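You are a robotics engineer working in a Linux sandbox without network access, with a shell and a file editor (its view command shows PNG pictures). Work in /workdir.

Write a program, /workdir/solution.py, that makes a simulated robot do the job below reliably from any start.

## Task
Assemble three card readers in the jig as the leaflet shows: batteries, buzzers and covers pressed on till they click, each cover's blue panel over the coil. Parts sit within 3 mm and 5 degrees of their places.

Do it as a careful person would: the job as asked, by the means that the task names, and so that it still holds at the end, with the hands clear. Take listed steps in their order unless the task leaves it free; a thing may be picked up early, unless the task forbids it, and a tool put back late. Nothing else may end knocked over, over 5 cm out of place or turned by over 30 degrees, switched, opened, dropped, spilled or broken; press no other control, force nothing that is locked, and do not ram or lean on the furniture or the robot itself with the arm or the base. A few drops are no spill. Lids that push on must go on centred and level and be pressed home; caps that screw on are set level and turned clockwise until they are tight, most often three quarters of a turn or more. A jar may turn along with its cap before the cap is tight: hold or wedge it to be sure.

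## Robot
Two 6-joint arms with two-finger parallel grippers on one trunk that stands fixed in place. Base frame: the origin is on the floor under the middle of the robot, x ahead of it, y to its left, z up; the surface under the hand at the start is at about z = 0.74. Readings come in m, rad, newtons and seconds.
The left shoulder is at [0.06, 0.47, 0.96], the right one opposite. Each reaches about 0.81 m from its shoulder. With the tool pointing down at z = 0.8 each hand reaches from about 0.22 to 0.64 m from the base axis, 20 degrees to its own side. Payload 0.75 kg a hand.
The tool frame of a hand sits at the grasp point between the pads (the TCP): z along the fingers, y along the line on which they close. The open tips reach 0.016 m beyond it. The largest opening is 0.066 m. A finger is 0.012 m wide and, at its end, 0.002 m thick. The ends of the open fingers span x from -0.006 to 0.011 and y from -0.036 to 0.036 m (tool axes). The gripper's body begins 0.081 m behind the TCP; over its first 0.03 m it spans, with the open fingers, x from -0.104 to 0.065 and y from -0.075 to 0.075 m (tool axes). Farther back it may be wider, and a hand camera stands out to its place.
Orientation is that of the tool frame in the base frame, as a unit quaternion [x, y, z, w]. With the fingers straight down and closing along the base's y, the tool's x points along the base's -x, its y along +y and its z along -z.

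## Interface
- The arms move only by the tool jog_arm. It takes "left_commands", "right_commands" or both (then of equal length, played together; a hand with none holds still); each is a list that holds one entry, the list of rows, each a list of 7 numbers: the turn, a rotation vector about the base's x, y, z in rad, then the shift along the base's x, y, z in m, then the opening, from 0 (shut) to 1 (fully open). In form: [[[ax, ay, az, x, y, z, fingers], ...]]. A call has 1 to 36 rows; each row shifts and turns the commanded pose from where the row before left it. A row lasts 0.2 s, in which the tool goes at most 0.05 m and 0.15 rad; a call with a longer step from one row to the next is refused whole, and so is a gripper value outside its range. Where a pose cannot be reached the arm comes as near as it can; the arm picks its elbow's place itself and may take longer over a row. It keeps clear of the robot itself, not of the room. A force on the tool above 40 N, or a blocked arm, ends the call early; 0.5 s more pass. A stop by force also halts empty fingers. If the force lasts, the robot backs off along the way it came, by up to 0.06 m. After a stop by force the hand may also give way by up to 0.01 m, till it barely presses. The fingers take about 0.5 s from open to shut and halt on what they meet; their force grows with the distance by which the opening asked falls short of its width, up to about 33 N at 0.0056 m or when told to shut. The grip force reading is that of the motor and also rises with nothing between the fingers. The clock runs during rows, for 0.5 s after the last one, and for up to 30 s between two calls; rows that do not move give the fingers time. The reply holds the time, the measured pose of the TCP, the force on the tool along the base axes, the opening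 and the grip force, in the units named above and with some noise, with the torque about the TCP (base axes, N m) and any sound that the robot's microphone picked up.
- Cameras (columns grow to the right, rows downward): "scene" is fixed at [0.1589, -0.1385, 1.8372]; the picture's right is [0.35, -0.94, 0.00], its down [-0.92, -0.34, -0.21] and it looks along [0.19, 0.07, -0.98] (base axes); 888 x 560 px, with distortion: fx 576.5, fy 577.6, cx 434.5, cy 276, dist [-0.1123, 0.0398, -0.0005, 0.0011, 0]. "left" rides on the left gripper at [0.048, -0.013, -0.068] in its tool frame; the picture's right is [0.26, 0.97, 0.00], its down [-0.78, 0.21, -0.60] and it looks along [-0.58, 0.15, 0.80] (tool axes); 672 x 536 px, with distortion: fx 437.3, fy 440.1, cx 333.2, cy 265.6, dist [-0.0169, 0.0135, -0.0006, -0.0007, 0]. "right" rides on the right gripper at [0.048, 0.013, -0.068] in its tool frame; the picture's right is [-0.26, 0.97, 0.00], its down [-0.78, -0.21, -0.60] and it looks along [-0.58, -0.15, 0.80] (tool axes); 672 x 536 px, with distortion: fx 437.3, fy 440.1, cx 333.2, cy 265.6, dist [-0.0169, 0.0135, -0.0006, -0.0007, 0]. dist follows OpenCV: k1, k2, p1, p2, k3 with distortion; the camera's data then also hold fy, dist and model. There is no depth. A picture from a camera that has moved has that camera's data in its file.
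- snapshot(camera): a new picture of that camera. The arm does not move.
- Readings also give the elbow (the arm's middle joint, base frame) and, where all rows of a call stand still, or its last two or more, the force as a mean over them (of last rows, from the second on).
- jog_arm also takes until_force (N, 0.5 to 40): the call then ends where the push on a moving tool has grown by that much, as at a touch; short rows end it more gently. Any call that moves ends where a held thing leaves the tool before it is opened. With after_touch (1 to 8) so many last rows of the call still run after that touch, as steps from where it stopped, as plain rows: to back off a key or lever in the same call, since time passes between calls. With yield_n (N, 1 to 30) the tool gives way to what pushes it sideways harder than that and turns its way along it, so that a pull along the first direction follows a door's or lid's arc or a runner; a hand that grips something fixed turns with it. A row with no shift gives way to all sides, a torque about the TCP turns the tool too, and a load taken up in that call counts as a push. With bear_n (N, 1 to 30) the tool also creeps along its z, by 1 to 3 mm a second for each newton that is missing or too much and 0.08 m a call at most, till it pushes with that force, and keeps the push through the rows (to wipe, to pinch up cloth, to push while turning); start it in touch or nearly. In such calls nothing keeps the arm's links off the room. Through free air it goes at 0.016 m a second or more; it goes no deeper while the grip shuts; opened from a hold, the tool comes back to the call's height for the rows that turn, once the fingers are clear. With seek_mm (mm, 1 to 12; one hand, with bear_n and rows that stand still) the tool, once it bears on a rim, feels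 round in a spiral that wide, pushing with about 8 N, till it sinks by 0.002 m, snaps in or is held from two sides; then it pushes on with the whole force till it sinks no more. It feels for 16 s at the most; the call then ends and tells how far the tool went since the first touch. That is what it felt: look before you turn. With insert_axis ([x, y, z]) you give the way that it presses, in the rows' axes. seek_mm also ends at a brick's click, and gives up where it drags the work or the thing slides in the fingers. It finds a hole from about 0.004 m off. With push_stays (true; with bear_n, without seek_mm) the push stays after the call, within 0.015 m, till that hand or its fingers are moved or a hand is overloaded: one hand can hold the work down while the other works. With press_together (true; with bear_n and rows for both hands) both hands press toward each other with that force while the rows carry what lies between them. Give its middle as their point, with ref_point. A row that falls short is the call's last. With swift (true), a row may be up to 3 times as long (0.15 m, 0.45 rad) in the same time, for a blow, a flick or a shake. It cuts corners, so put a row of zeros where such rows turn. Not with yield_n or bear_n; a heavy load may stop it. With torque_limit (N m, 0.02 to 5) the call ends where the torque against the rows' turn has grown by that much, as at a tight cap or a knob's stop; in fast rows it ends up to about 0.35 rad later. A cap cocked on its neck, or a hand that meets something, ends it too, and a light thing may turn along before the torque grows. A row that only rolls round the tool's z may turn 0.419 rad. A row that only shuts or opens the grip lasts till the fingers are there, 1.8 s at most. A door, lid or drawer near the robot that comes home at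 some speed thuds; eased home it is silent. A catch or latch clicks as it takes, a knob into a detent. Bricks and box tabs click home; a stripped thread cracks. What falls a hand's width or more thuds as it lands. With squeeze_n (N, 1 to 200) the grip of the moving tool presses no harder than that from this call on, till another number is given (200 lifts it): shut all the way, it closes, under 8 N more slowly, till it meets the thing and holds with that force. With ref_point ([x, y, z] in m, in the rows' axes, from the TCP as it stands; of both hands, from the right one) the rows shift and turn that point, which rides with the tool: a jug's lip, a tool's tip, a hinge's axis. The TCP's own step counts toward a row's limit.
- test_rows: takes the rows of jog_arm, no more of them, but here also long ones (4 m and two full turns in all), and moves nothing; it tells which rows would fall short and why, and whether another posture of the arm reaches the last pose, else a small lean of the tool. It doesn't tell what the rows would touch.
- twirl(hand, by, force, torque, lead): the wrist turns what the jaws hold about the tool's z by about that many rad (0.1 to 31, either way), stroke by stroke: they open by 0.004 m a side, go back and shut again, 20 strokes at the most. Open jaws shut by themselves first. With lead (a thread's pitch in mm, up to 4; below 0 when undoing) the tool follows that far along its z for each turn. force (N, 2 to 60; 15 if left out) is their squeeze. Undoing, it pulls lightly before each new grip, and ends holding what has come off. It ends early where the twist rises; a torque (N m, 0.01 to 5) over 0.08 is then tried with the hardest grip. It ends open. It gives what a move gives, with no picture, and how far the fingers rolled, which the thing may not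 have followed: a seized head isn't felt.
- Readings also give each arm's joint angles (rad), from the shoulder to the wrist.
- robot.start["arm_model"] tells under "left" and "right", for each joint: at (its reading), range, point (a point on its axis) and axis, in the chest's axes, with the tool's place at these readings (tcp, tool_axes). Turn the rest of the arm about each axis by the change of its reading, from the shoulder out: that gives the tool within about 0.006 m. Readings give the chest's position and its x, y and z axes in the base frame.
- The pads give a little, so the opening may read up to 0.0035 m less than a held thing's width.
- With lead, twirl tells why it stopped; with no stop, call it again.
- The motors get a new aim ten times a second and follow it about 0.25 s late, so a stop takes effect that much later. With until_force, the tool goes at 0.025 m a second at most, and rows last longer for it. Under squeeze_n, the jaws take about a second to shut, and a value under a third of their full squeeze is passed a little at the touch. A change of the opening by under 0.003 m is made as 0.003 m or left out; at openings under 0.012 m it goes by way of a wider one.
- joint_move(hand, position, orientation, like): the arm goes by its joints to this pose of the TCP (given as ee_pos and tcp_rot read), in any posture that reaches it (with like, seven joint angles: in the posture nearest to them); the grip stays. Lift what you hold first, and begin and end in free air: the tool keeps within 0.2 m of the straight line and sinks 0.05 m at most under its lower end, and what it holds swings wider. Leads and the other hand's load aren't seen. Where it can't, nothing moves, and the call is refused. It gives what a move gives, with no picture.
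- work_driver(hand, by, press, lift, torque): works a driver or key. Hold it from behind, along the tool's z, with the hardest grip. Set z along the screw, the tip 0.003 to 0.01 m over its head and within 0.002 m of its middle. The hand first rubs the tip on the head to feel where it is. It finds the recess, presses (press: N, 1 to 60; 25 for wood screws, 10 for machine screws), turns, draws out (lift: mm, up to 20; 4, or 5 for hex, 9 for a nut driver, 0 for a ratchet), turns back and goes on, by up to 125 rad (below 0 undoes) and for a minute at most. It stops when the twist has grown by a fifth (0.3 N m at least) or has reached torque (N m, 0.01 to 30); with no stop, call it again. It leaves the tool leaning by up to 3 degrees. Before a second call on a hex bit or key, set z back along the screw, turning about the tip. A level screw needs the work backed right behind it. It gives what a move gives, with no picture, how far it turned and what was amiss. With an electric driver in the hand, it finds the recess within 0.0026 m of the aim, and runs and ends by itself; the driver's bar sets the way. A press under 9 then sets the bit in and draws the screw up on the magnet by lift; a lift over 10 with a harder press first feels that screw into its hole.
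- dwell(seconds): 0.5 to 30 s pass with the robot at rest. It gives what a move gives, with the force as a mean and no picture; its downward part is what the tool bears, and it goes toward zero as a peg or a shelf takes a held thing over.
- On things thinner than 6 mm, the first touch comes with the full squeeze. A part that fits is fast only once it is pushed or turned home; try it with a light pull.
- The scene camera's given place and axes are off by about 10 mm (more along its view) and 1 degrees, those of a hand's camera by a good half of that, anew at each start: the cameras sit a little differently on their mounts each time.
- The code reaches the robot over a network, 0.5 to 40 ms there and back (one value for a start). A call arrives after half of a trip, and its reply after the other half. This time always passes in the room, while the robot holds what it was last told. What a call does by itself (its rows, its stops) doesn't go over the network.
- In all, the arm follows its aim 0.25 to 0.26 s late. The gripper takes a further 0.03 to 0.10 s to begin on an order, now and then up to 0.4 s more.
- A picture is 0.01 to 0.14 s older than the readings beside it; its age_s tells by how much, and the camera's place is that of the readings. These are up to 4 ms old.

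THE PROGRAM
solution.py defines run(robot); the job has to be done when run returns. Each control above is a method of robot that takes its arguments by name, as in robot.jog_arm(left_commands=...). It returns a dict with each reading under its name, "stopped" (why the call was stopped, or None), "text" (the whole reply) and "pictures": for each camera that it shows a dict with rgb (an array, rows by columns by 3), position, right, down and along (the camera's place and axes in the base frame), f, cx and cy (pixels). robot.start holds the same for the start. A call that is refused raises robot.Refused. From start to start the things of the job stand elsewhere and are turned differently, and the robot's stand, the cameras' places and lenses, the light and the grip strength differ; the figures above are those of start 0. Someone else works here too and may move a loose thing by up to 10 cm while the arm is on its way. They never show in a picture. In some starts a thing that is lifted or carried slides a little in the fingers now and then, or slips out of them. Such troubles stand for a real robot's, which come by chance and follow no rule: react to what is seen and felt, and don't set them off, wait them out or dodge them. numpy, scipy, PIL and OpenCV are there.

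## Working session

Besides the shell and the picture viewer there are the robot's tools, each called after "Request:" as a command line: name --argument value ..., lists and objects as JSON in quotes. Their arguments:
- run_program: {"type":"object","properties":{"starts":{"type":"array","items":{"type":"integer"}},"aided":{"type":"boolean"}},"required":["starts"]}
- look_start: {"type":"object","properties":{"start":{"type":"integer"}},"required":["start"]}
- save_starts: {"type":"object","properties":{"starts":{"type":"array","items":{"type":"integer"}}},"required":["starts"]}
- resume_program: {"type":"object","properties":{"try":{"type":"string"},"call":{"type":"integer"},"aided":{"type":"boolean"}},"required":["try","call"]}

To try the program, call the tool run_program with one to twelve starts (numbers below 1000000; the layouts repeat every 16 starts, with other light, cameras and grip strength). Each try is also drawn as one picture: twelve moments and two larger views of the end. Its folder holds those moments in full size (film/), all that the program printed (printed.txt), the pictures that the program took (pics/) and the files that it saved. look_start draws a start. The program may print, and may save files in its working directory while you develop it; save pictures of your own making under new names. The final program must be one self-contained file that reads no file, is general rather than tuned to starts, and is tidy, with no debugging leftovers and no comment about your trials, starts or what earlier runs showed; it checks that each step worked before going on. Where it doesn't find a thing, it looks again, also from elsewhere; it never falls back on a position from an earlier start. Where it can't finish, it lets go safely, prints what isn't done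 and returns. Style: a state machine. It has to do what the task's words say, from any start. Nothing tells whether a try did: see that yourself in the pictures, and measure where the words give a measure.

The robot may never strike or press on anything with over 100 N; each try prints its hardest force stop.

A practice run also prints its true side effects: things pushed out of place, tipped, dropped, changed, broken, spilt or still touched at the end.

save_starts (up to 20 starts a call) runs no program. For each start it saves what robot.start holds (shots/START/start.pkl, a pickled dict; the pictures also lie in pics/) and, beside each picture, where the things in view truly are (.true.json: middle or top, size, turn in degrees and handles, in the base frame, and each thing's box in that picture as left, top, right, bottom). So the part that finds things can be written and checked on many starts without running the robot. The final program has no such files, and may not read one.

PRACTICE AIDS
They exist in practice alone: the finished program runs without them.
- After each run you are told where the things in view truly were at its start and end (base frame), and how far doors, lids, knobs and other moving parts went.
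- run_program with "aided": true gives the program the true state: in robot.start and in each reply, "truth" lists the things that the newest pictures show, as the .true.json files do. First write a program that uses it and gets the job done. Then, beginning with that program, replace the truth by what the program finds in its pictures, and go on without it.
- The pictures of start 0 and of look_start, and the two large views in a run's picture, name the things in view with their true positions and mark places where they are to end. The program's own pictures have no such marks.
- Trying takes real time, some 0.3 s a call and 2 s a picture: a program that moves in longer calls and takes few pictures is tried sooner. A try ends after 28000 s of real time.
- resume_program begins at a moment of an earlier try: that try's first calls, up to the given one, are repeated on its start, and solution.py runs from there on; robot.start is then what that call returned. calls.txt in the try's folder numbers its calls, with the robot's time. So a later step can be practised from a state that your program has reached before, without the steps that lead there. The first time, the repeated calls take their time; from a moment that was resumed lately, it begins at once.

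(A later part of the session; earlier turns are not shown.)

```bash
cd /workdir && ls && wc -l src/*.py
```

```text
build.py
dev
final_037.py
pf
pics
pl
runs
shots
solution.py
src
src_021
src_022
src_024
src_026
src_028
src_035
src_036
start0
v
   107 src/a_geo.py
   131 src/b_shape.py
    99 src/c_parts.py
   124 src/d_view.py
    60 src/e_kin.py
   153 src/f_find.py
   219 src/g_fit.py
   282 src/h_arm.py
   411 src/i_world.py
   509 src/j_plan.py
   492 src/k_job.py
  2587 total
```

```bash
cd /workdir && cat src/k_job.py
```

```text
# ----------------------------------------------------------------- the job

CLICKING = ('battery', 'buzzer', 'cover')
SEAT_PLACES = {'board': (0, 22, 12.2), 'battery': (-12.5, -30.1, 8.9), 'buzzer': (12.5, -32.05, 8.9),
               'cover': (0, 0, 8.9)}
RIMS = {'chassis': 6 * MM, 'board': 5.8 * MM, 'battery': 5 * MM, 'buzzer': 5.2 * MM, 'cover': 9.1 * MM}
PRESS_FORCES = {'chassis': (6,), 'board': (6,), 'battery': (4, 7, 10, 13, 16, 2, 8, 12, 16),
                'buzzer': (4, 7, 10, 13, 16, 2, 8, 12, 16), 'cover': (7, 12, 16, 20, 24)}
MOST_PRESSES, MOST_SEARCHES, MOST_TROUBLES = 3, 5, 25


class Seat:
    """The place of one part: a nest of the jig, or a place in that nest's chassis."""

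    def __init__(self, world, kind, nest, chassis=None):
        self.world, self.kind, self.nest, self.chassis = world, kind, nest, chassis
        place = SEAT_PLACES[kind] if chassis else ((nest - 1) * NEST_PITCH, 0, PAD_TOP)
        self.place, self.part, self.done = frame(np.array(place) * MM), None, False
        self.presses, self.misses = 0, 0

    def __str__(self):
        return f'the {self.kind} of reader {self.nest + 1}'

    @property
    def base(self):
        return self.chassis.part if self.chassis else self.world.jig

    @property
    def pose(self):
        return self.base.pose @ self.place

    def like(self, pose):
        """Of the poses at which a part sits here, the one nearest to this pose."""
        yaw = yaw_of(inv(self.pose) @ pose)
        return self.pose @ frame(rotation=rot_z(yaw - wrap(yaw, 2 * np.pi / SYMMETRY[self.kind])))

    def offset(self, pose):
        """How far a part at this pose is from its place: sideways, in height, in tilt and in turn."""
        six = six_of(inv(self.like(pose)) @ pose)
        return norm(six[:2]), six[2], norm(six[3:5]), abs(six[5]) * (self.kind != 'buzzer')

    def takes(self, pose):
        """Whether a part at this pose needs no more than a push."""
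        side, _, tilt, turn = self.offset(pose)
        return side < 2.5 * MM and turn < 4.5 * DEG and tilt < 45 * DEG


class Job:
    """The state machine. Each state is a method that returns the next one."""

    def __init__(self, robot):
        self.robot, self.world = robot, World(robot)
        self.planner = Planner(self.world)
        nests = [Seat(self.world, 'chassis', nest) for nest in range(READERS)]
        self.seats = nests + [Seat(self.world, kind, nest.nest, nest) for kind in ORDER[1:] for nest in nests]
        self.move, self.searches, self.troubles = None, 0, 0

    def run(self):
        """Whatever goes wrong in a state leads to a recovery and, if that does not help, to a safe end."""
        state = self.take_bearings
        while state:
            try:
                state = state()
            except Exception as trouble:
                print(f'{state.__name__}: {trouble}')
                self.troubles += 1
                if state == self.abandon:
                    state = self.report
                else:
                    state = self.recover if self.troubles < MOST_TROUBLES + 3 else self.abandon

    # Getting about

    def go(self, arm, goal):
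        if not arm.in_step:
            arm.sync()
        arm.parked, arm.miss = False, np.zeros(3)
        arm.follow(self.planner.route(arm, goal), rest=2)

    def park(self, arm):
        if not arm.parked:
            self.go(arm, frame([0.28, 0.47 * arm.side, 0.97], hand_down()))
            arm.parked = True

    def travel(self, arm, goal):
        for other in self.world.arms:
            if other is not arm:
                self.park(other)
        self.go(arm, goal)

    def rise(self, arm, height=HOVER):
        arm.line(shifted(arm.pose, height * UP), rest=2)

    def look_out(self, arms, weights):
        arm, pose = self.planner.lookout(arms, weights)
        arm.grip = 1.0
        self.travel(arm, pose)
        return self.world.look(arm)

    def look_round(self):
        self.look_out(self.world.arms, self.world.unseen).review().discover()

    def look_closely(self, arm, part):
        arm.grip = 1.0
        tool = self.planner.press_tool(arm, part)[0]
        poses = [shifted(tool, (1 - share) * HOVER * UP) @ frame(share * np.array([0.008, 0, -HOVER - 0.005]))
                 for share in (1, 0.5, 0)]
        self.travel(arm, next((pose for pose in poses if arm.reaches(pose)), poses[-1]))
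        return self.world.look(arm)

    def look_holding(self, place):
        """Checks the held part and the things round a place."""
        arm = self.move.arm
        if arm.width < self.move.grasp.width / 2:
            raise Trouble(f'the {arm.held.kind} left the fingers')
        for _ in range(2):
            sight = self.world.look(arm)
            if sight.check_hold():
                return sight.review(place[:3, 3], 0.08)
        raise Trouble(f'the {arm.held.kind} has turned in the fingers')

    def check_bearings(self, seen):
        if not seen & {self.world.jig, self.move.seat.base}:
            self.world.oriented = False
            raise Trouble(f'the place for {self.move.seat} does not show')

    def let_go(self, pose, spread, parent=None):
        """Opens the fingers till they are free of the part, and rises."""
        arm = self.move.arm
        arm.open(self.planner.release_opening(arm, self.move.grasp.width))
        for _ in range(2):
            if arm.squeeze > 1.5:
                arm.open(arm.width + 3 * MM)
        arm.held.put(pose, spread, parent)
        arm.held = None
        self.rise(arm)

    def touch(self, arm, part):
        """Sets the shut fingertips on top of a part. Returns the point of the tool that touches."""
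        tool, point = self.planner.press_tool(arm, part)
        if tool is None:
            raise Trouble(f'no room to press on the {part.kind}')
        arm.grip = 0.0
        self.travel(arm, shifted(tool, 20 * MM * UP))
        arm.open(0)
        arm.line_up(tool, point, MM, 5 * MM)
        arm.lower(shifted(tool, -5 * MM * UP), point, 2 * MM, 5 * MM)
        return point

    # States

    def take_bearings(self):
        """A part can be mistaken for its neighbour, so each arm finds the jig before it looks at any."""
        world = self.world
        world.start_anew()
        for arm in world.arms[::-1]:
            for _ in range(5):
                sight = self.look_out([arm], norm(world.cells - world.jig.pose[:2, 3]) < 0.16)
                if sight.find_jig():
                    break
            else:
                raise Trouble(f'the {arm.name} hand does not find the jig')
            sight.review().discover()
        world.oriented = True
        return self.survey

    def survey(self):
        """Looks over the bench till all parts are found."""
        for number in range(12):
            if number < 4 or self.world.missing():
                self.look_round()
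        return self.choose

    def find_leaflet(self):
        """The lines printed on the leaflet look like its edges, so its ends are found from the bare bench."""
        world = self.world
        for end in (1, -1, 1, -1):
            shifts = world.leaflet_shifts()
            if np.ptp(shifts) > 0.045:
                world.wonder(carry(world.behind_jig(shifts.mean()), [0.23 * end, -0.03, 0]), 0.04)
                self.look_round()
        world.leaflet.put(world.behind_jig(world.leaflet_shifts().mean()), spread_of((12, 14, 0.5), (0.7, 0.2, 3)))
        return self.choose

    def choose(self):
        """Decides what is to be done next for the first kind of part that is not yet in all of its seats."""
        world, waiting = self.world, [seat for seat in self.seats if not seat.done]
        if not waiting or self.troubles >= MOST_TROUBLES:
            return self.finish
        if not world.oriented:
            return self.take_bearings
        if world.leaflet.doubt > LEAFLET_FOUND:
            return self.find_leaflet
        world.tidy()
        kind = waiting[0].kind
        parts = world.loose(kind)
        for part in parts:
            if part.fallen:
                self.move, part.fallen = Move(0, self.planner.arm_for(part), part), False
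                return self.visit if self.move.arm else self.choose
        if not world.missing():
            self.searches = 0
        elif self.searches < MOST_SEARCHES or not parts:
            return self.search
        astray = [part for part in parts if part.pose[2, 3] > TABLE_Z + FOAM_HEIGHT + 4 * MM or not part.level]
        self.move = self.planner.next_move(astray or parts, [seat for seat in waiting if seat.kind == kind])
        if self.move is None:
            for part in parts:
                world.wonder(part.middle, 0.06)
            self.look_round()
            raise Trouble(f'no way to bring a {kind} to its place')
        if self.move.grasp is None:
            return self.drag
        return self.preview if self.move.seat and kind in LARGE else self.approach

    def search(self):
        """Looks for a missing part from a new place."""
        self.searches += 1
        self.troubles += self.searches > MOST_SEARCHES
        if self.searches % 4 == 3:
            self.world.widen_search()
        self.look_round()
        return self.choose

    def visit(self):
        """Takes a close look at a part that fell. One that lies in an open seat is inspected there."""
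        arm, place = self.move.arm, self.move.part.middle
        self.troubles += 0.25
        sight = self.look_closely(arm, self.move.part)
        part = self.move.part = sight.reconsider(self.move.part)
        sight.discover(place, 0.13)
        if part is None or norm(part.middle - place) > 0.04:
            return self.choose
        part.fallen = False
        for seat in self.seats:
            if seat.kind == part.kind and not seat.done and seat.takes(part.pose):
                self.move.seat, seat.part, seat.presses, arm.clicked = seat, part, 0, False
                part.put(part.pose, spread_of(1, 2), seat.base)
                return self.inspect
        return self.choose

    def drag(self):
        """Drags a part that cannot be gripped where it lies."""
        arm, part, expected = self.move.arm, self.move.part, self.move.part.middle
        self.troubles += 1
        if part not in self.look_closely(arm, part).review(expected, 0.1).seen:
            return self.choose
        point = self.touch(arm, part)
        start, shift = arm.pose, (self.move.spot[:3, 3] - part.pose[:3, 3]) * [1, 1, 0]
        for share in np.linspace(0, 1, 6):
            arm.lean(arm.solve(shifted(start, share * shift)), point, -3 * UP)
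        self.world.forget(part)
        self.rise(arm)
        arm.open(WIDEST)
        self.world.look(arm).discover(expected, 0.15)
        return self.choose

    def preview(self):
        """A large part in the hand hides its seat, so the empty hand looks there first."""
        arm, part, grasp, seat = self.move.arm, self.move.part, self.move.grasp, self.move.seat
        tool = self.planner.seat_tool(arm, seat, grasp.held, grasp.width, [part])
        if tool is None:
            raise Trouble(f'something is in the way of {seat}')
        arm.grip = 1.0
        self.travel(arm, shifted(tool, HOVER * UP))
        self.check_bearings(self.world.look(arm).review(seat.pose[:3, 3], 0.08).seen)
        return self.approach if part in self.world.things else self.choose

    def approach(self):
        """Comes over the part and makes sure that it is still there."""
        arm, part, grasp = self.move.arm, self.move.part, self.move.grasp
        arm.grip = min(1.0, (grasp.width + 12 * MM) / WIDEST)
        self.travel(arm, shifted(self.move.tool, HOVER * UP))
        expected = part.middle
        sight = self.world.look(arm).review(expected, 0.1)
        if part not in sight.seen and part in self.world.things:
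            self.world.forget(part)
        sight.discover(expected, 0.13)
        if part not in sight.seen:
            self.troubles += 0.5
            return self.choose
        opening = self.planner.grip_opening(self.move.tool, grasp.width, part, TIGHT)
        if opening is None or not arm.reaches(self.move.tool, 0.05):
            self.troubles += 0.25
            return self.choose
        arm.open(opening)
        return self.grip

    def grip(self):
        """Grips and lifts the part, and measures how it sits in the fingers."""
        arm, part, grasp = self.move.arm, self.move.part, self.move.grasp
        tips = carry(self.move.tool, finger_points(grasp.width))[:, 2].min()
        top = min(part.shape.heights(part.pose).max() - tips, HOVER - 12 * MM)
        across = (part.pose @ self.move.turn @ grasp.held)[:3, 1]
        way = (UP - across[2] * across) / (1 - across[2] ** 2)
        part.failures += 1
        arm.line_up(shifted(self.move.tool, top * way), TIP, 2 * MM, 6 * MM)
        if not self.world.look(arm).measure(part, on_bench(part.pose, NUDGED)):
            raise Trouble(f'the {part.kind} is not under the hand')
        arm.line_up(shifted(self.move.tool, top * way), TIP, MM)
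        if arm.lower(self.move.tool, TIP, 4 * MM, top / 2, way) > 2.5 * MM:
            raise Trouble(f'the fingers do not get down beside the {part.kind}')
        if part.kind == 'board':
            # Closing in two steps keeps a board from riding up the finger that meets it first.
            arm.open(grasp.width + MM)
        arm.open(0)
        if not -4.5 * MM < arm.width - grasp.width < 2 * MM:
            raise Trouble(f'the fingers did not close on the {part.kind}')
        hold = frame((inv(arm.pose) @ part.pose)[:3, 3] * [1, 0, 1], inv(self.move.turn @ grasp.held)[:3, :3])
        part.put(arm.pose @ hold, between_fingers(hold, GRIPPED), arm)
        part.failures -= 1
        arm.held, arm.hold_picture = part, None
        self.rise(arm)
        self.look_holding(part.pose)
        return self.bring

    def bring(self):
        """Carries the part over its seat, or over its spot on the bench."""
        move = self.move
        arm, hold, width = move.arm, inv(move.part.value), move.grasp.width
        if move.seat:
            tool = self.planner.seat_tool(arm, move.seat, hold, width)
        else:
            tool = self.planner.best_tool(arm, move.part.kind, move.spot @ move.rest, hold,
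                                          lambda tool: self.planner.opening(tool, width, [move.part]))
        if tool is None or self.troubles >= MOST_TROUBLES:
            move.grasp.cost += 3
            return self.put_aside
        move.lie = move.seat and inv(move.seat.pose) @ tool @ move.part.value
        self.travel(arm, shifted(tool, HOVER * UP))
        return self.insert if move.seat else self.set_down

    def put_aside(self):
        """Carries a part that cannot go where it should over some other spot on the bench."""
        move = self.move
        move.part.failures += 1
        self.troubles += 0.5
        move.seat, move.spot = None, self.planner.spot_for(move.arm, move.grasp.width, move.rest)
        if move.spot is None:
            move.rest = move.part.shape.resting(move.part.pose[:3, :3])
            move.spot = self.planner.spot_for(move.arm, move.grasp.width, move.rest)
        if move.spot is None:
            raise Trouble(f'no room for the {move.part.kind} on the bench')
        self.travel(move.arm, shifted(move.spot @ move.rest @ inv(move.part.value), HOVER * UP))
        return self.set_down

    def set_down(self):
        """Lays the part on the bench and finds it there again."""
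        arm, part, spot = self.move.arm, self.move.part, self.move.spot @ self.move.rest
        self.look_holding(spot).discover(spot[:3, 3], 0.13)
        tool = self.planner.best_tool(arm, part.kind, spot, inv(part.value),
                                      lambda tool: self.planner.opening(tool, self.move.grasp.width, [part]))
        if tool is None or self.planner.gap(carry(spot, hull_points(part.shape))) < 2 * MM:
            return self.put_aside
        point = part.value[:3, 3]
        arm.line_up(tool, point, 2 * MM, 5 * MM)
        if arm.lower(shifted(tool, -2 * MM * UP), point, 2 * MM) > 9 * MM:
            self.world.bare[norm(self.world.cells - spot[:2, 3]) < part.shape.radius] = False
            self.rise(arm)
            return self.put_aside
        lying = frame([*part.pose[:2, 3], TABLE_Z], rot_z(yaw_of(part.pose)))
        self.let_go(lying, spread_of((3, 3, 0.3), (0.2, 0.2, 4)))
        if tilt_of(spot) > 5 * DEG:
            self.world.forget(part)
        self.world.look(arm).review(lying[:3, 3], 0.1).discover_fallen(part.kind)
        return self.choose

    def insert(self):
        """Lowers the part into its seat and lets go. A small part is pressed home while it is still held."""
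        arm, part, seat = self.move.arm, self.move.part, self.move.seat
        rim, lie, width, arm.clicked = RIMS[part.kind], self.move.lie, self.move.grasp.width, False

        def goal(height):
            return shifted(seat.pose @ lie @ inv(part.value), height * UP)

        for _ in range(3):
            seen = set()
            for tolerance, lead in ((1.5 * MM, 6.5 * MM), (0.6 * MM, 4 * MM)):
                seen |= self.look_holding(seat.pose).seen
                if not arm.reaches(goal(0), 0.015) or not self.planner.fits_seat(goal(0), width, (), -MM):
                    self.troubles += 0.25
                    return self.bring
                arm.line_up(goal(rim), part.value[:3, 3], tolerance, lead)
            if part.kind not in LARGE:
                self.check_bearings(seen)
            if arm.lower(goal(-1.5 * MM), part.value[:3, 3], 2 * MM, rim + 1.5 * MM) < 4.6 * MM:
                if part.kind in ('battery', 'buzzer'):
                    arm.push_home(part.value[:3, 3], (7, 11, 14, 17))
                break
            self.look_holding(seat.pose)
            side, height, _, _ = seat.offset(part.pose)
            if side < 2.5 * MM and height - lie[2, 3] < 3.2 * MM:
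                break
            seat.misses += 1
            if seat.misses % 3:
                self.rise(arm, 12 * MM)
        seat.part, seat.presses = part, 0
        self.let_go(seat.like(part.pose), spread_of(1.5, 2.5), seat.base)
        self.world.belief.loosen(seat.base, spread_of((0.3, 0.3, 0.1), (0.1, 0.1, 0.3)) * (seat.chassis is not None))
        return self.inspect

    def inspect(self):
        """A seat is done once its part has clicked or, if it has no catch, shows level and all the way down."""
        arm, seat = self.move.arm, self.move.seat
        part = seat.part
        for attempt in range(3):
            sight = self.world.look(arm)
            sight.measure(seat.base)
            if sight.measure(part, spread_of(5, 10)) or arm.clicked:
                break
            self.go(arm, shifted(arm.pose @ frame([-0.015, 0.02 * (-1) ** attempt, 0]), 0.02 * UP))
        else:
            seat.part = None
            self.world.forget(part)
            raise Trouble(f'{seat} does not show in its place')
        sight.review(seat.pose[:3, 3], 0.08)
        (_, height, tilt, _), near = seat.offset(part.pose), seat.takes(part.pose)
        if arm.clicked if part.kind in CLICKING else near and height < 1.8 * MM and tilt < 4 * DEG:
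            seat.done = True
            return self.choose
        if near and seat.presses < MOST_PRESSES:
            return self.press
        seat.part = None
        part.put(part.pose, spread_of(1, 2))
        raise Trouble(f'{seat} does not sit in its place')

    def press(self):
        """Presses the part home with the shut fingertips."""
        arm, seat = self.move.arm, self.move.seat
        part, arm.clicked = seat.part, False
        seat.presses += 1
        point = self.touch(arm, part)
        if carry(inv(seat.pose) @ arm.pose, point)[2] < PRESS_POINTS[part.kind][2] * MM + 4.5 * MM:
            arm.push_home(point, PRESS_FORCES[part.kind])
        self.rise(arm)
        if arm.clicked:
            part.put(seat.like(part.pose), spread_of(0.5, 0.5), seat.base)
        else:
            self.world.belief.loosen(part, spread_of(1.5, 2.5))
        arm.open(WIDEST)
        return self.inspect

    def recover(self):
        """Gets the hand into free air, finds out what it holds and takes up the work from there."""
        for arm in self.world.arms:
            if not arm.parked:
                self.planner.setbacks.append((arm, arm.pose))
            if not arm.parked and arm.pose[2, 3] < TABLE_Z + 0.09:
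                if not arm.held:
                    arm.open(max(arm.width + 4 * MM, arm.grip * WIDEST))
                arm.in_step = False
                arm.jog([np.r_[0, 0, 0, 0.012 * UP]] * 4)
            if not arm.in_step:
                arm.sync()
        if self.move is None or self.move.arm is None:
            return self.choose
        arm, seat = self.move.arm, self.move.seat
        if arm.held and arm.width > self.move.grasp.width / 2:
            return self.put_aside
        if arm.held:
            self.world.forget(arm.held)
            arm.held = None
        arm.open(WIDEST)
        if seat and seat.part and not seat.done:
            return self.inspect
        self.world.look(arm).review().discover()
        return self.choose

    def abandon(self):
        """Sets down what a hand still holds, right where it is."""
        for arm in self.world.arms:
            if arm.held:
                arm.sync()
                arm.lower(shifted(arm.pose, (TABLE_Z - arm.held.pose[2, 3]) * UP), TIP, 6 * MM)
                self.let_go(arm.held.pose, STEADY)
        return self.finish()

    def finish(self):
        """Takes the hands clear of the work."""
        for arm in self.world.arms:
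            self.park(arm)
        return self.report

    def report(self):
        missing = [str(seat) for seat in self.seats if not seat.done]
        print('Not done: ' + ', '.join(missing) if missing else 'All three card readers are assembled.')


def run(robot):
    Job(robot).run()
```

```bash
cd /workdir && cat src/i_world.py
```

```text
# ------------------------------------------------------------------- world

READERS = 3
ORDER = ('chassis', 'board', 'battery', 'buzzer', 'cover')
AREA_LOW, AREA_HIGH = np.array([0.17, -0.76]), np.array([0.78, 0.76])
MAP_CELL = 5 * MM
FOAM_HEIGHT = 11 * MM
CLOSE = 0.19
PLAIN = 0.1
LEAFLET_FOUND = 20 * MM
SYMMETRY = {'jig': 1, 'chassis': 1, 'board': 1, 'battery': 2, 'buzzer': 24, 'cover': 1}
ANYWHERE = spread_of((1000, 1000, 1.5), (0.2, 0.2, 60))
LYING = spread_of((40, 40, 0.3), (0.2, 0.2, 30))
FALLEN = spread_of(20, 20)
NUDGED = spread_of((5, 5, 0.1), (0.1, 0.1, 6))
STEADY = spread_of(0.5, 0.5)
GRIPPED = spread_of((1, 0.4, 1), (1, 2, 1))
SLIPPED = spread_of((3, 0.4, 3), (1, 5, 1))


def between_fingers(hold, spread):
    """The covariance, in a held part's own frame, of a spread given at the fingertips in the tool's axes."""
    rates = adjoint(inv(hold) @ frame(TIP))
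    return rates @ variance(spread) @ rates.T


def on_bench(pose, spread):
    """The covariance, in a lying part's own frame, of a spread given in level axes."""
    rates = adjoint(frame(rotation=pose[:3, :3].T))
    return rates @ variance(spread) @ rates.T


def lookalikes(kind, fallen):
    """The poses in which a part may lie, in the frame of a guess at it."""
    turns = [(0, 0, 0)] + [(0, 0, 180)] * (kind in ('chassis', 'board'))
    if fallen and kind == 'battery':
        turns += [(0, 90, 0), (90, 0, 0), (90, 0, 60), (90, 0, 120)]
    if fallen and kind == 'buzzer':
        turns += [(0, 90, yaw) for yaw in range(0, 180, 30)]
    turns = Rotation.from_euler('xyz', turns, degrees=True).as_matrix()
    return [SHAPES[kind].resting(turn) if turn[2, 2] < 0.5 else frame(rotation=turn) for turn in turns]


class World:
    """What the robot knows: its arms, the things that it has seen, and where the bench is bare."""

    def __init__(self, robot):
        self.robot, self.belief = robot, Belief()
        self.arms = [Arm(robot, name, self.belief) for name in ('left', 'right')]
        self.cells = np.dstack(np.meshgrid(*(np.arange(a, b, MAP_CELL) for a, b in zip(AREA_LOW, AREA_HIGH))))
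        self.jig = Thing(self.belief, 'jig', frame([*(AREA_LOW + AREA_HIGH) / 2, TABLE_Z]), ANYWHERE)
        self.leaflet = Thing(self.belief, 'leaflet', self.behind_jig(), ANYWHERE)
        self.things, self.lost, self.dropped, self.oriented = [self.jig, self.leaflet], [], set(), False
        self.bare, self.unseen = np.zeros(self.cells.shape[:2], bool), np.zeros(self.cells.shape[:2])

    def start_anew(self):
        """Forgets what lies on the bench, and what was learnt of the jig's place and of the arms' errors."""
        for thing in [thing for thing in self.things if thing.loose]:
            self.forget(thing)
        for arm in self.arms:
            arm.forget_errors()
        self.jig.put(frame([*self.jig.pose[:2, 3], TABLE_Z], rot_z(-90 * DEG)), ANYWHERE)
        self.guess_leaflet()
        self.lost, self.bare[:], self.unseen[:] = [], False, np.abs(self.cells[..., 0] - 0.47) < 0.27

    def bench(self):
        """The corners of the area in which the parts lie."""
        middle = self.jig.pose[1, 3]
        return np.maximum(AREA_LOW, [0, middle - 0.57]), np.minimum(AREA_HIGH, [1, middle + 0.57])

    def within(self, low, high):
        return ((self.cells > low) & (self.cells < high)).all(-1)

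    def clarity(self, eye, stride=1):
        """How likely a part on each cell of the map is to be found from here."""
        distances = np.hypot(norm(self.cells[::stride, ::stride] - eye[:2]), eye[2] - TABLE_Z)
        return np.clip((0.56 - distances) / 0.2, 0, 0.9)

    def loose(self, kind):
        return [thing for thing in self.things if thing.kind == kind and thing.loose]

    def missing(self):
        return [kind for kind in ORDER if sum(thing.kind == kind for thing in self.things) < READERS]

    def places_lost(self, kind):
        """Where the parts of a kind that are missing were last."""
        return [place[:2] for lost, place in self.lost if lost == kind and kind in self.missing()]

    def behind_jig(self, shift=0.0):
        """The pose of the leaflet if it stands so far to the right of the jig's middle."""
        return levelled(self.jig.pose) @ frame([shift, 0.165, TABLE_Z - self.jig.pose[2, 3]])

    def guess_leaflet(self):
        self.leaflet.put(self.behind_jig(), spread_of((35, 14, 0.5), (0.7, 0.2, 3)))

    def leaflet_shifts(self):
        """How far to the right the leaflet may stand, given where the bench has shown bare."""
        x, y, _ = carry(inv(self.behind_jig()), np.insert(self.cells[self.bare], 2, TABLE_Z, axis=1)).T
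        shifts = np.arange(-0.14, 0.141, 0.004)
        covered = (np.abs(x[np.abs(y + 0.025) < 0.015] - shifts[:, None]) < SHAPES['leaflet'].high[0]).sum(1)
        return shifts[covered < covered.min() + 12]

    def wonder(self, place, radius):
        """Makes the bench round a place worth a look."""
        self.unseen[norm(self.cells - place[:2]) < radius] = 0.06 / radius ** 2

    def forget(self, thing):
        """Strikes off a thing that is not where it was. One that was being handled may lie anyhow."""
        if thing.parent or thing.failures:
            self.dropped.add(thing.kind)
        self.wonder(thing.middle, 0.12)
        self.bare[norm(self.cells - thing.middle[:2]) < 0.12] = False
        self.lost.append((thing.kind, thing.middle))
        self.things.remove(thing)
        self.belief.forget(thing)

    def widen_search(self):
        """Takes the parts that are still missing to have fallen, and makes their last places worth another look."""
        self.dropped.update(self.missing())
        for _, place in self.lost:
            self.wonder(place, 0.12)

    def double_of(self, kind, middle, but=None):
        return any(thing is not but and thing.kind == kind and norm(thing.middle - middle) < 0.85 * thing.shape.high[2]
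                   for thing in self.things)

    def tidy(self):
        """Strikes off the things that were found twice, and the notes on lost ones that have turned up."""
        for thing in self.things[::-1]:
            if thing.loose and self.double_of(thing.kind, thing.middle, thing):
                self.things.remove(thing)
                self.belief.forget(thing)
        self.lost = [(kind, place) for kind, place in self.lost if kind in self.missing()]

    def overlaps(self, kind, pose):
        """Whether a part at this pose would take up much of the room of a thing that is known."""
        shape = SHAPES[kind]
        for thing in self.things:
            if isinstance(thing.parent, Arm) or thing is self.leaflet:
                continue
            between = inv(thing.pose) @ pose
            for a, b, way in ((shape, thing.shape, between), (thing.shape, shape, inv(between))):
                points = carry(way, a.middle + (a.high - a.low) * np.c_[rect(-0.3, 0.3, -0.3, 0.3), np.zeros(4)])
                inside = (points > b.low - [0, 0, 0.02]) & (points < b.high + [0, 0, 0.005])
                if inside.all(1).any():
                    return True
        return False

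    def look(self, arm):
        if arm.still < 2:
            arm.jog([], rest=2 - arm.still)
        return Sight(self, arm, self.robot.snapshot(camera=arm.name)['pictures'][arm.name])


class Sight:
    """One picture of a hand's camera, and what it adds to the belief."""

    def __init__(self, world, arm, picture):
        self.world, self.belief, self.arm, self.view = world, world.belief, arm, View(picture)
        self.features = colour_features(self.view.rgb)
        arm.bench_colour = bench_colour(self.features, arm.bench_colour)
        self.view.chances = colour_chances(self.features, arm.bench_colour)
        self.fingers = fingers_shape(arm.width + (1.5 * MM if arm.held else 0))
        if not arm.calibrated and arm.width > 0.06:
            fit = fit_fingers(self.view, self.fingers, inv(arm.camera.value))
            if fit.quality > 0.6:
                self.belief.fuse([(arm.camera, -adjoint(arm.camera.value))], fit.information, fit.pull,
                                 spread_of(0.25, 0.25))
                arm.calibrated = True
        self.view.pose = arm.camera.pose
        self.seen = set()

    def in_camera(self, pose):
        return inv(self.arm.camera.pose) @ pose

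    def shows(self, thing):
        x, y, z = carry(inv(self.arm.camera.pose), thing.middle)
        reach = 1.3 * thing.shape.radius
        return z + reach > 0.02 and abs(x) < 0.8 * z + reach and abs(y) < 0.63 * z + reach

    def scene(self, thing):
        """The fingers and the things that may hide this one or lie behind it."""
        eye = self.arm.camera.pose[:3, 3]

        def cone(other):
            distance = norm(other.middle - eye)
            return (other.middle - eye) / distance, np.arcsin(min(other.shape.radius / distance, 1))

        way, angle = cone(thing)
        scene = [(self.fingers, inv(self.arm.camera.value))]
        for other in self.world.things:
            other_way, other_angle = cone(other)
            if other is not thing and np.arccos(min(way @ other_way, 1)) < angle + other_angle:
                scene.append((other.shape, self.in_camera(other.pose)))
        return scene

    def rates(self, thing):
        pose = thing.pose
        return thing.links(pose) + [(member, -block) for member, block in self.arm.camera.links(pose)]

    def fit(self, thing, spread=STEADY):
        """Fits a thing's shape where it is believed to be, allowing for this much more than the belief's doubt."""
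        prior = self.belief.doubt(self.rates(thing)) + variance(spread) + variance(STEADY)
        return fit_shape(self.view, thing.shape, self.scene(thing), self.in_camera(thing.pose), prior)

    def accept(self, thing, fit):
        floor = SHAPE_ERROR * (15 if thing.kind == 'leaflet' else 1)
        self.belief.fuse(self.rates(thing), fit.information, fit.pull, floor)
        self.view.pose = self.arm.camera.pose
        self.seen.add(thing)

    def colours(self, thing, pose=None):
        return colour_check(self.view, thing.shape, self.scene(thing),
                            self.in_camera(thing.pose) if pose is None else pose)

    def measure(self, thing, spread=None, margin=0.03):
        """Sharpens the belief with a thing that shows where it should or, within `spread`, where it has got to."""
        fit = self.fit(thing)
        if spread is not None and fit and (fit.quality < 0.72 or fit.surprise > 9):
            wider = self.fit(thing, spread)
            if wider.merit > max(fit.merit + margin, 0.55):
                self.belief.loosen(thing, spread)
                fit = wider
        if fit is None or fit.merit < 0.44 or self.colours(thing, fit.pose)[1] < 0.25:
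            return False
        self.accept(thing, fit)
        return True

    def check_hold(self):
        """Measures the held part anew, unless it looks as it did when it was last measured. False if that fails."""
        arm, part = self.arm, self.arm.held
        light = np.log(cv2.GaussianBlur(self.view.rgb.sum(2, dtype=np.float32), (0, 0), 1.5) + 20)
        slopes, slipped = np.dstack(np.gradient(light)), between_fingers(part.value, SLIPPED)
        if arm.hold_picture:
            mask, before = arm.hold_picture
            if unit(before.ravel()) @ unit(slopes[mask].ravel()) > 0.6:
                return True
            self.belief.loosen(part, slipped)
        if not self.measure(part, slipped * (6 if arm.hold_picture else 1), margin=0.1):
            return self.colours(part)[1] > (0.8 if arm.hold_picture else 0.5)
        mask = fill_shape(np.zeros(light.shape, np.uint8), part.shape, self.in_camera(part.pose), self.view.pixels)
        mask = cv2.erode(mask, np.ones((9, 9), np.uint8)) * self.unhidden([]) > 0
        arm.hold_picture = mask, slopes[mask]
        return True

    def review(self, centre=None, radius=1.0):
        """Measures the things around a place, and forgets the loose ones that are plainly not there."""
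        eye = self.arm.camera.pose[:3, 3]
        for thing in sorted(self.world.things, key=lambda t: (t.loose, -t.shape.radius / norm(t.middle - eye))):
            far = centre is not None and norm((thing.middle - centre)[:2]) > radius + min(thing.shape.radius, 0.06)
            if far or thing in self.seen or isinstance(thing.parent, Arm) or not self.shows(thing):
                continue
            if thing is self.world.leaflet and thing.doubt > LEAFLET_FOUND:
                continue
            if thing.loose:
                self.belief.loosen(thing, on_bench(thing.pose, 0.04 * NUDGED))
            if self.colours(thing)[0] < (0.2 if thing.kind in ORDER else 0.03):
                continue
            if self.measure(thing, on_bench(thing.pose, NUDGED) if thing.loose else None):
                self.check_top(thing)
            elif thing.loose:
                share, agreement = self.colours(thing)
                if share > 0.6 and (agreement < 0.3 or norm(thing.middle - eye) < CLOSE):
                    self.world.forget(thing)
        return self

    def mottle(self, part, pose):
        """How much fine pattern shows on the top of a part at this pose; NaN if that face is not in plain view."""
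        pose, reach = self.in_camera(pose), np.outer(part.shape.high[:2], np.linspace(-0.5, 0.5, 17))
        points = carry(pose, np.stack(np.meshgrid(*reach, part.shape.high[2]), -1).reshape(-1, 3))
        pixels, hidden = self.view.pixels(points), first_hits(self.scene(part), unit(points))[0] < norm(points) - MM
        if hidden.any() or not self.view.inside(pixels).all() or unit(points.mean(0)) @ pose[:3, 2] > -0.3:
            return np.nan
        columns, rows = np.round(pixels).astype(int).T
        patch = self.features[rows, columns].reshape(17, 17, 3)
        return np.percentile(norm(patch - cv2.blur(patch, (9, 9))), 93)

    def check_top(self, part):
        """Only its print or its dot tells the top of a small part from its underside."""
        if part.loose and part.kind in SMALL and norm(part.middle - self.view.pose[:3, 3]) < CLOSE:
            over = part.pose @ part.shape.turned(rot_y(np.pi))
            if self.mottle(part, part.pose) < PLAIN or self.mottle(part, over) > 2 * PLAIN:
                part.fallen |= not part.tumbled
                part.put(over, spread_of(2, 3))

    def unhidden(self, things):
        """A mask of the picture without the fingers and these things."""
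        mask = fill_shape(np.zeros(self.view.rgb.shape[:2], np.uint8), self.fingers, inv(self.arm.camera.value),
                          self.view.pixels)
        for thing in things:
            if self.shows(thing):
                fill_shape(mask, thing.shape, self.in_camera(thing.pose), self.view.pixels)
        return 1 - cv2.dilate(mask, np.ones((7, 7), np.uint8)).astype(np.float32)

    def find_jig(self):
        """Finds the jig by its colours, however far off the belief is. False unless most of it shows."""
        jig, self.view.clear = self.world.jig, self.unhidden([])
        poses = candidates(self.view, 'jig', AREA_LOW, AREA_HIGH, frame([0, 0, TABLE_Z]), ('table',), 0.15)
        if not poses:
            return False
        plain = colour_check(self.view, jig.shape, self.scene(jig)[:1], self.in_camera(poses[0]))[0] > 0.6
        information = np.diag(spread_of((8, 8, 99), (99, 99, 4)) ** -2) * (1 if plain else 0.02)
        self.belief.fuse(self.rates(jig), information, information @ six_of(inv(jig.pose) @ poses[0]))
        self.world.guess_leaflet()
        self.view.pose = self.arm.camera.pose
        if plain and not self.measure(jig):
            raise Trouble('the jig is not where its colours show')
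        return plain

    def discover(self, centre=None, radius=0.42):
        """Finds things that are not known yet around a place, and notes where the bench is bare."""
        world = self.world
        centre = self.view.pose[:3, 3] if centre is None else centre
        for kind in sorted(world.dropped.intersection(SMALL)):
            self.discover_fallen(kind)
        self.view.clear = self.unhidden([self.arm.held] if self.arm.held else [])
        low, high = np.clip([centre[:2] - radius, centre[:2] + radius], *world.bench())
        for kind in ('cover', 'chassis', 'board', 'battery', 'buzzer'):
            rest = frame([0, 0, TABLE_Z + FOAM_HEIGHT * (kind == 'board')])
            grounds = ('black', 'table') if kind == 'board' else ('table',)
            for pose in candidates(self.view, kind, low, high, rest, grounds, 0.22):
                if not world.overlaps(kind, pose):
                    self.examine_lying(kind, pose)
        plan = Plan(self.view, AREA_LOW, AREA_HIGH, TABLE_Z, MAP_CELL)
        clear = world.clarity(self.view.pose[:3, 3]) * world.within(*world.bench())
        world.bare |= (plan.chance(['table']) > 0) & (clear > 0.3)
        shown = cv2.erode(plan.shown.astype(np.uint8), np.ones((7, 7), np.uint8))
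        world.unseen *= 1 - clear * shown * world.within(low, high)
        for kind in sorted(world.dropped.difference(SMALL), reverse=True):
            self.discover_fallen(kind)
        return self

    def discover_fallen(self, kind):
        """Finds a lost part that may lie askew, and on top of other things."""
        world, places = self.world, np.array(self.world.places_lost(kind))
        if len(places) == 0:
            return None
        low, high = np.clip([places.min(0) - 0.15, places.max(0) + 0.15], *world.bench())
        self.view.clear = self.unhidden([thing for thing in world.things
                                         if thing is self.arm.held or thing.kind == kind and kind in SMALL])
        rest = frame([0, 0, TABLE_Z + 0.018])
        poses = candidates(self.view, kind, low, high, rest, (), 0.2)[:6]
        if kind in UNDERSIDE_PAINT and kind in world.dropped:
            poses += candidates(self.view, kind, low, high, rest @ SHAPES[kind].resting(rot_y(np.pi)), (), 0.38)[:3]
        return next(filter(None, (self.examine_fallen(kind, pose) for pose in poses)), None)

    def reconsider(self, part):
        """Finds a fallen part anew from close by, where its sides look less alike. Returns the better guess, if any."""
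        guess = self.fit(part, spread_of(4, 10))
        self.world.forget(part)
        found = self.review(part.middle, 0.1).discover_fallen(part.kind)
        if guess and (found is None or guess.merit > self.fit(found).merit):
            if found:
                self.world.forget(found)
            found = self.examine(part.kind, self.view.pose @ guess.pose, FALLEN, variance(STEADY))
            if found:
                self.check_top(found)
        return found

    def examine_fallen(self, kind, pose):
        """Moves a guess along the line of sight till it rests on what lies there, and examines it."""
        shape, scene = SHAPES[kind], [(thing.shape, self.in_camera(thing.pose)) for thing in self.world.things]
        foot = np.stack(np.meshgrid(*np.outer(shape.high[:2], np.linspace(-0.8, 0.8, 12)), 0), -1).reshape(-1, 3)
        rays = unit(carry(self.in_camera(pose), foot))
        heights = carry(self.view.pose, rays * np.minimum(first_hits(scene, rays)[0], 9)[:, None])[:, 2]
        ray = carry(pose, shape.middle) - self.view.pose[:3, 3]
        ray /= min(ray[2], -0.01)
        ground = np.clip(np.percentile(heights, 85), TABLE_Z, TABLE_Z + 0.05)
        pose = shifted(pose, (ground - shape.heights(pose).min()) * ray)
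        uneven = np.clip(np.ptp(np.maximum(heights, TABLE_Z)) / 0.01, 0.2 if kind in SMALL else 1, 1)
        along = np.r_[8 * MM * uneven * ray @ pose[:3, :3], 0, 0, 0]
        near = spread_of((4, 4, 4 * uneven), (11 * uneven, 11 * uneven, 11))
        part = self.examine(kind, pose, FALLEN, variance(near) + np.outer(along, along), True)
        if part:
            part.fallen = True
            self.check_top(part)
        return part

    def examine_lying(self, kind, pose):
        if kind in SMALL and self.world.places_lost(kind):
            return self.examine_fallen(kind, pose)
        lying = LYING + spread_of((0, 0, 7 * (kind == 'board')), 0)
        sideways = 2 + 10 * norm(pose[:3, 3] - self.view.pose[:3, 3])
        return self.examine(kind, pose, lying, variance(np.minimum(lying, spread_of((sideways, sideways, 7), 6))))

    def examine(self, kind, pose, spread, near, fallen=False):
        """Keeps and returns a guess at a thing if the picture's edges bear it out within the covariance `near`."""
        trials, level = [], np.outer(*[[0, 0, 1, 1, 1, 0]] * 2)
        for turn in lookalikes(kind, fallen):
            thing, rates = Thing(self.belief, kind, pose @ turn, spread), adjoint(inv(turn))
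            prior = rates @ near @ rates.T + self.belief.doubt(self.rates(thing)[1:]) * level + variance(STEADY)
            fit = fit_shape(self.view, thing.shape, self.scene(thing), self.in_camera(thing.pose), prior)
            if fit and fit.merit > 0.6:
                share, agreement = self.colours(thing, fit.pose)
                middle = carry(self.view.pose @ fit.pose, thing.shape.middle)
                sunk = fallen and thing.shape.heights(self.view.pose @ fit.pose).min() < TABLE_Z - 6 * MM
                likely = share > 0.4 and agreement > (0.58 if fallen else 0.45)
                if kind in LARGE and thing.tumbled:
                    likely &= self.mottle(thing, self.view.pose @ fit.pose @ thing.shape.turned(rot_y(np.pi))) < PLAIN
                if likely and not sunk and not self.world.double_of(kind, middle):
                    trials.append((fit.merit - 15 * carry(turn, thing.shape.middle)[2], thing.value, fit))
            self.belief.forget(thing)
        if not trials:
            return None
        _, pose, fit = max(trials, key=lambda trial: trial[0])
        thing = Thing(self.belief, kind, pose, spread)
        self.accept(thing, fit)
        self.world.things.append(thing)
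        return thing
```

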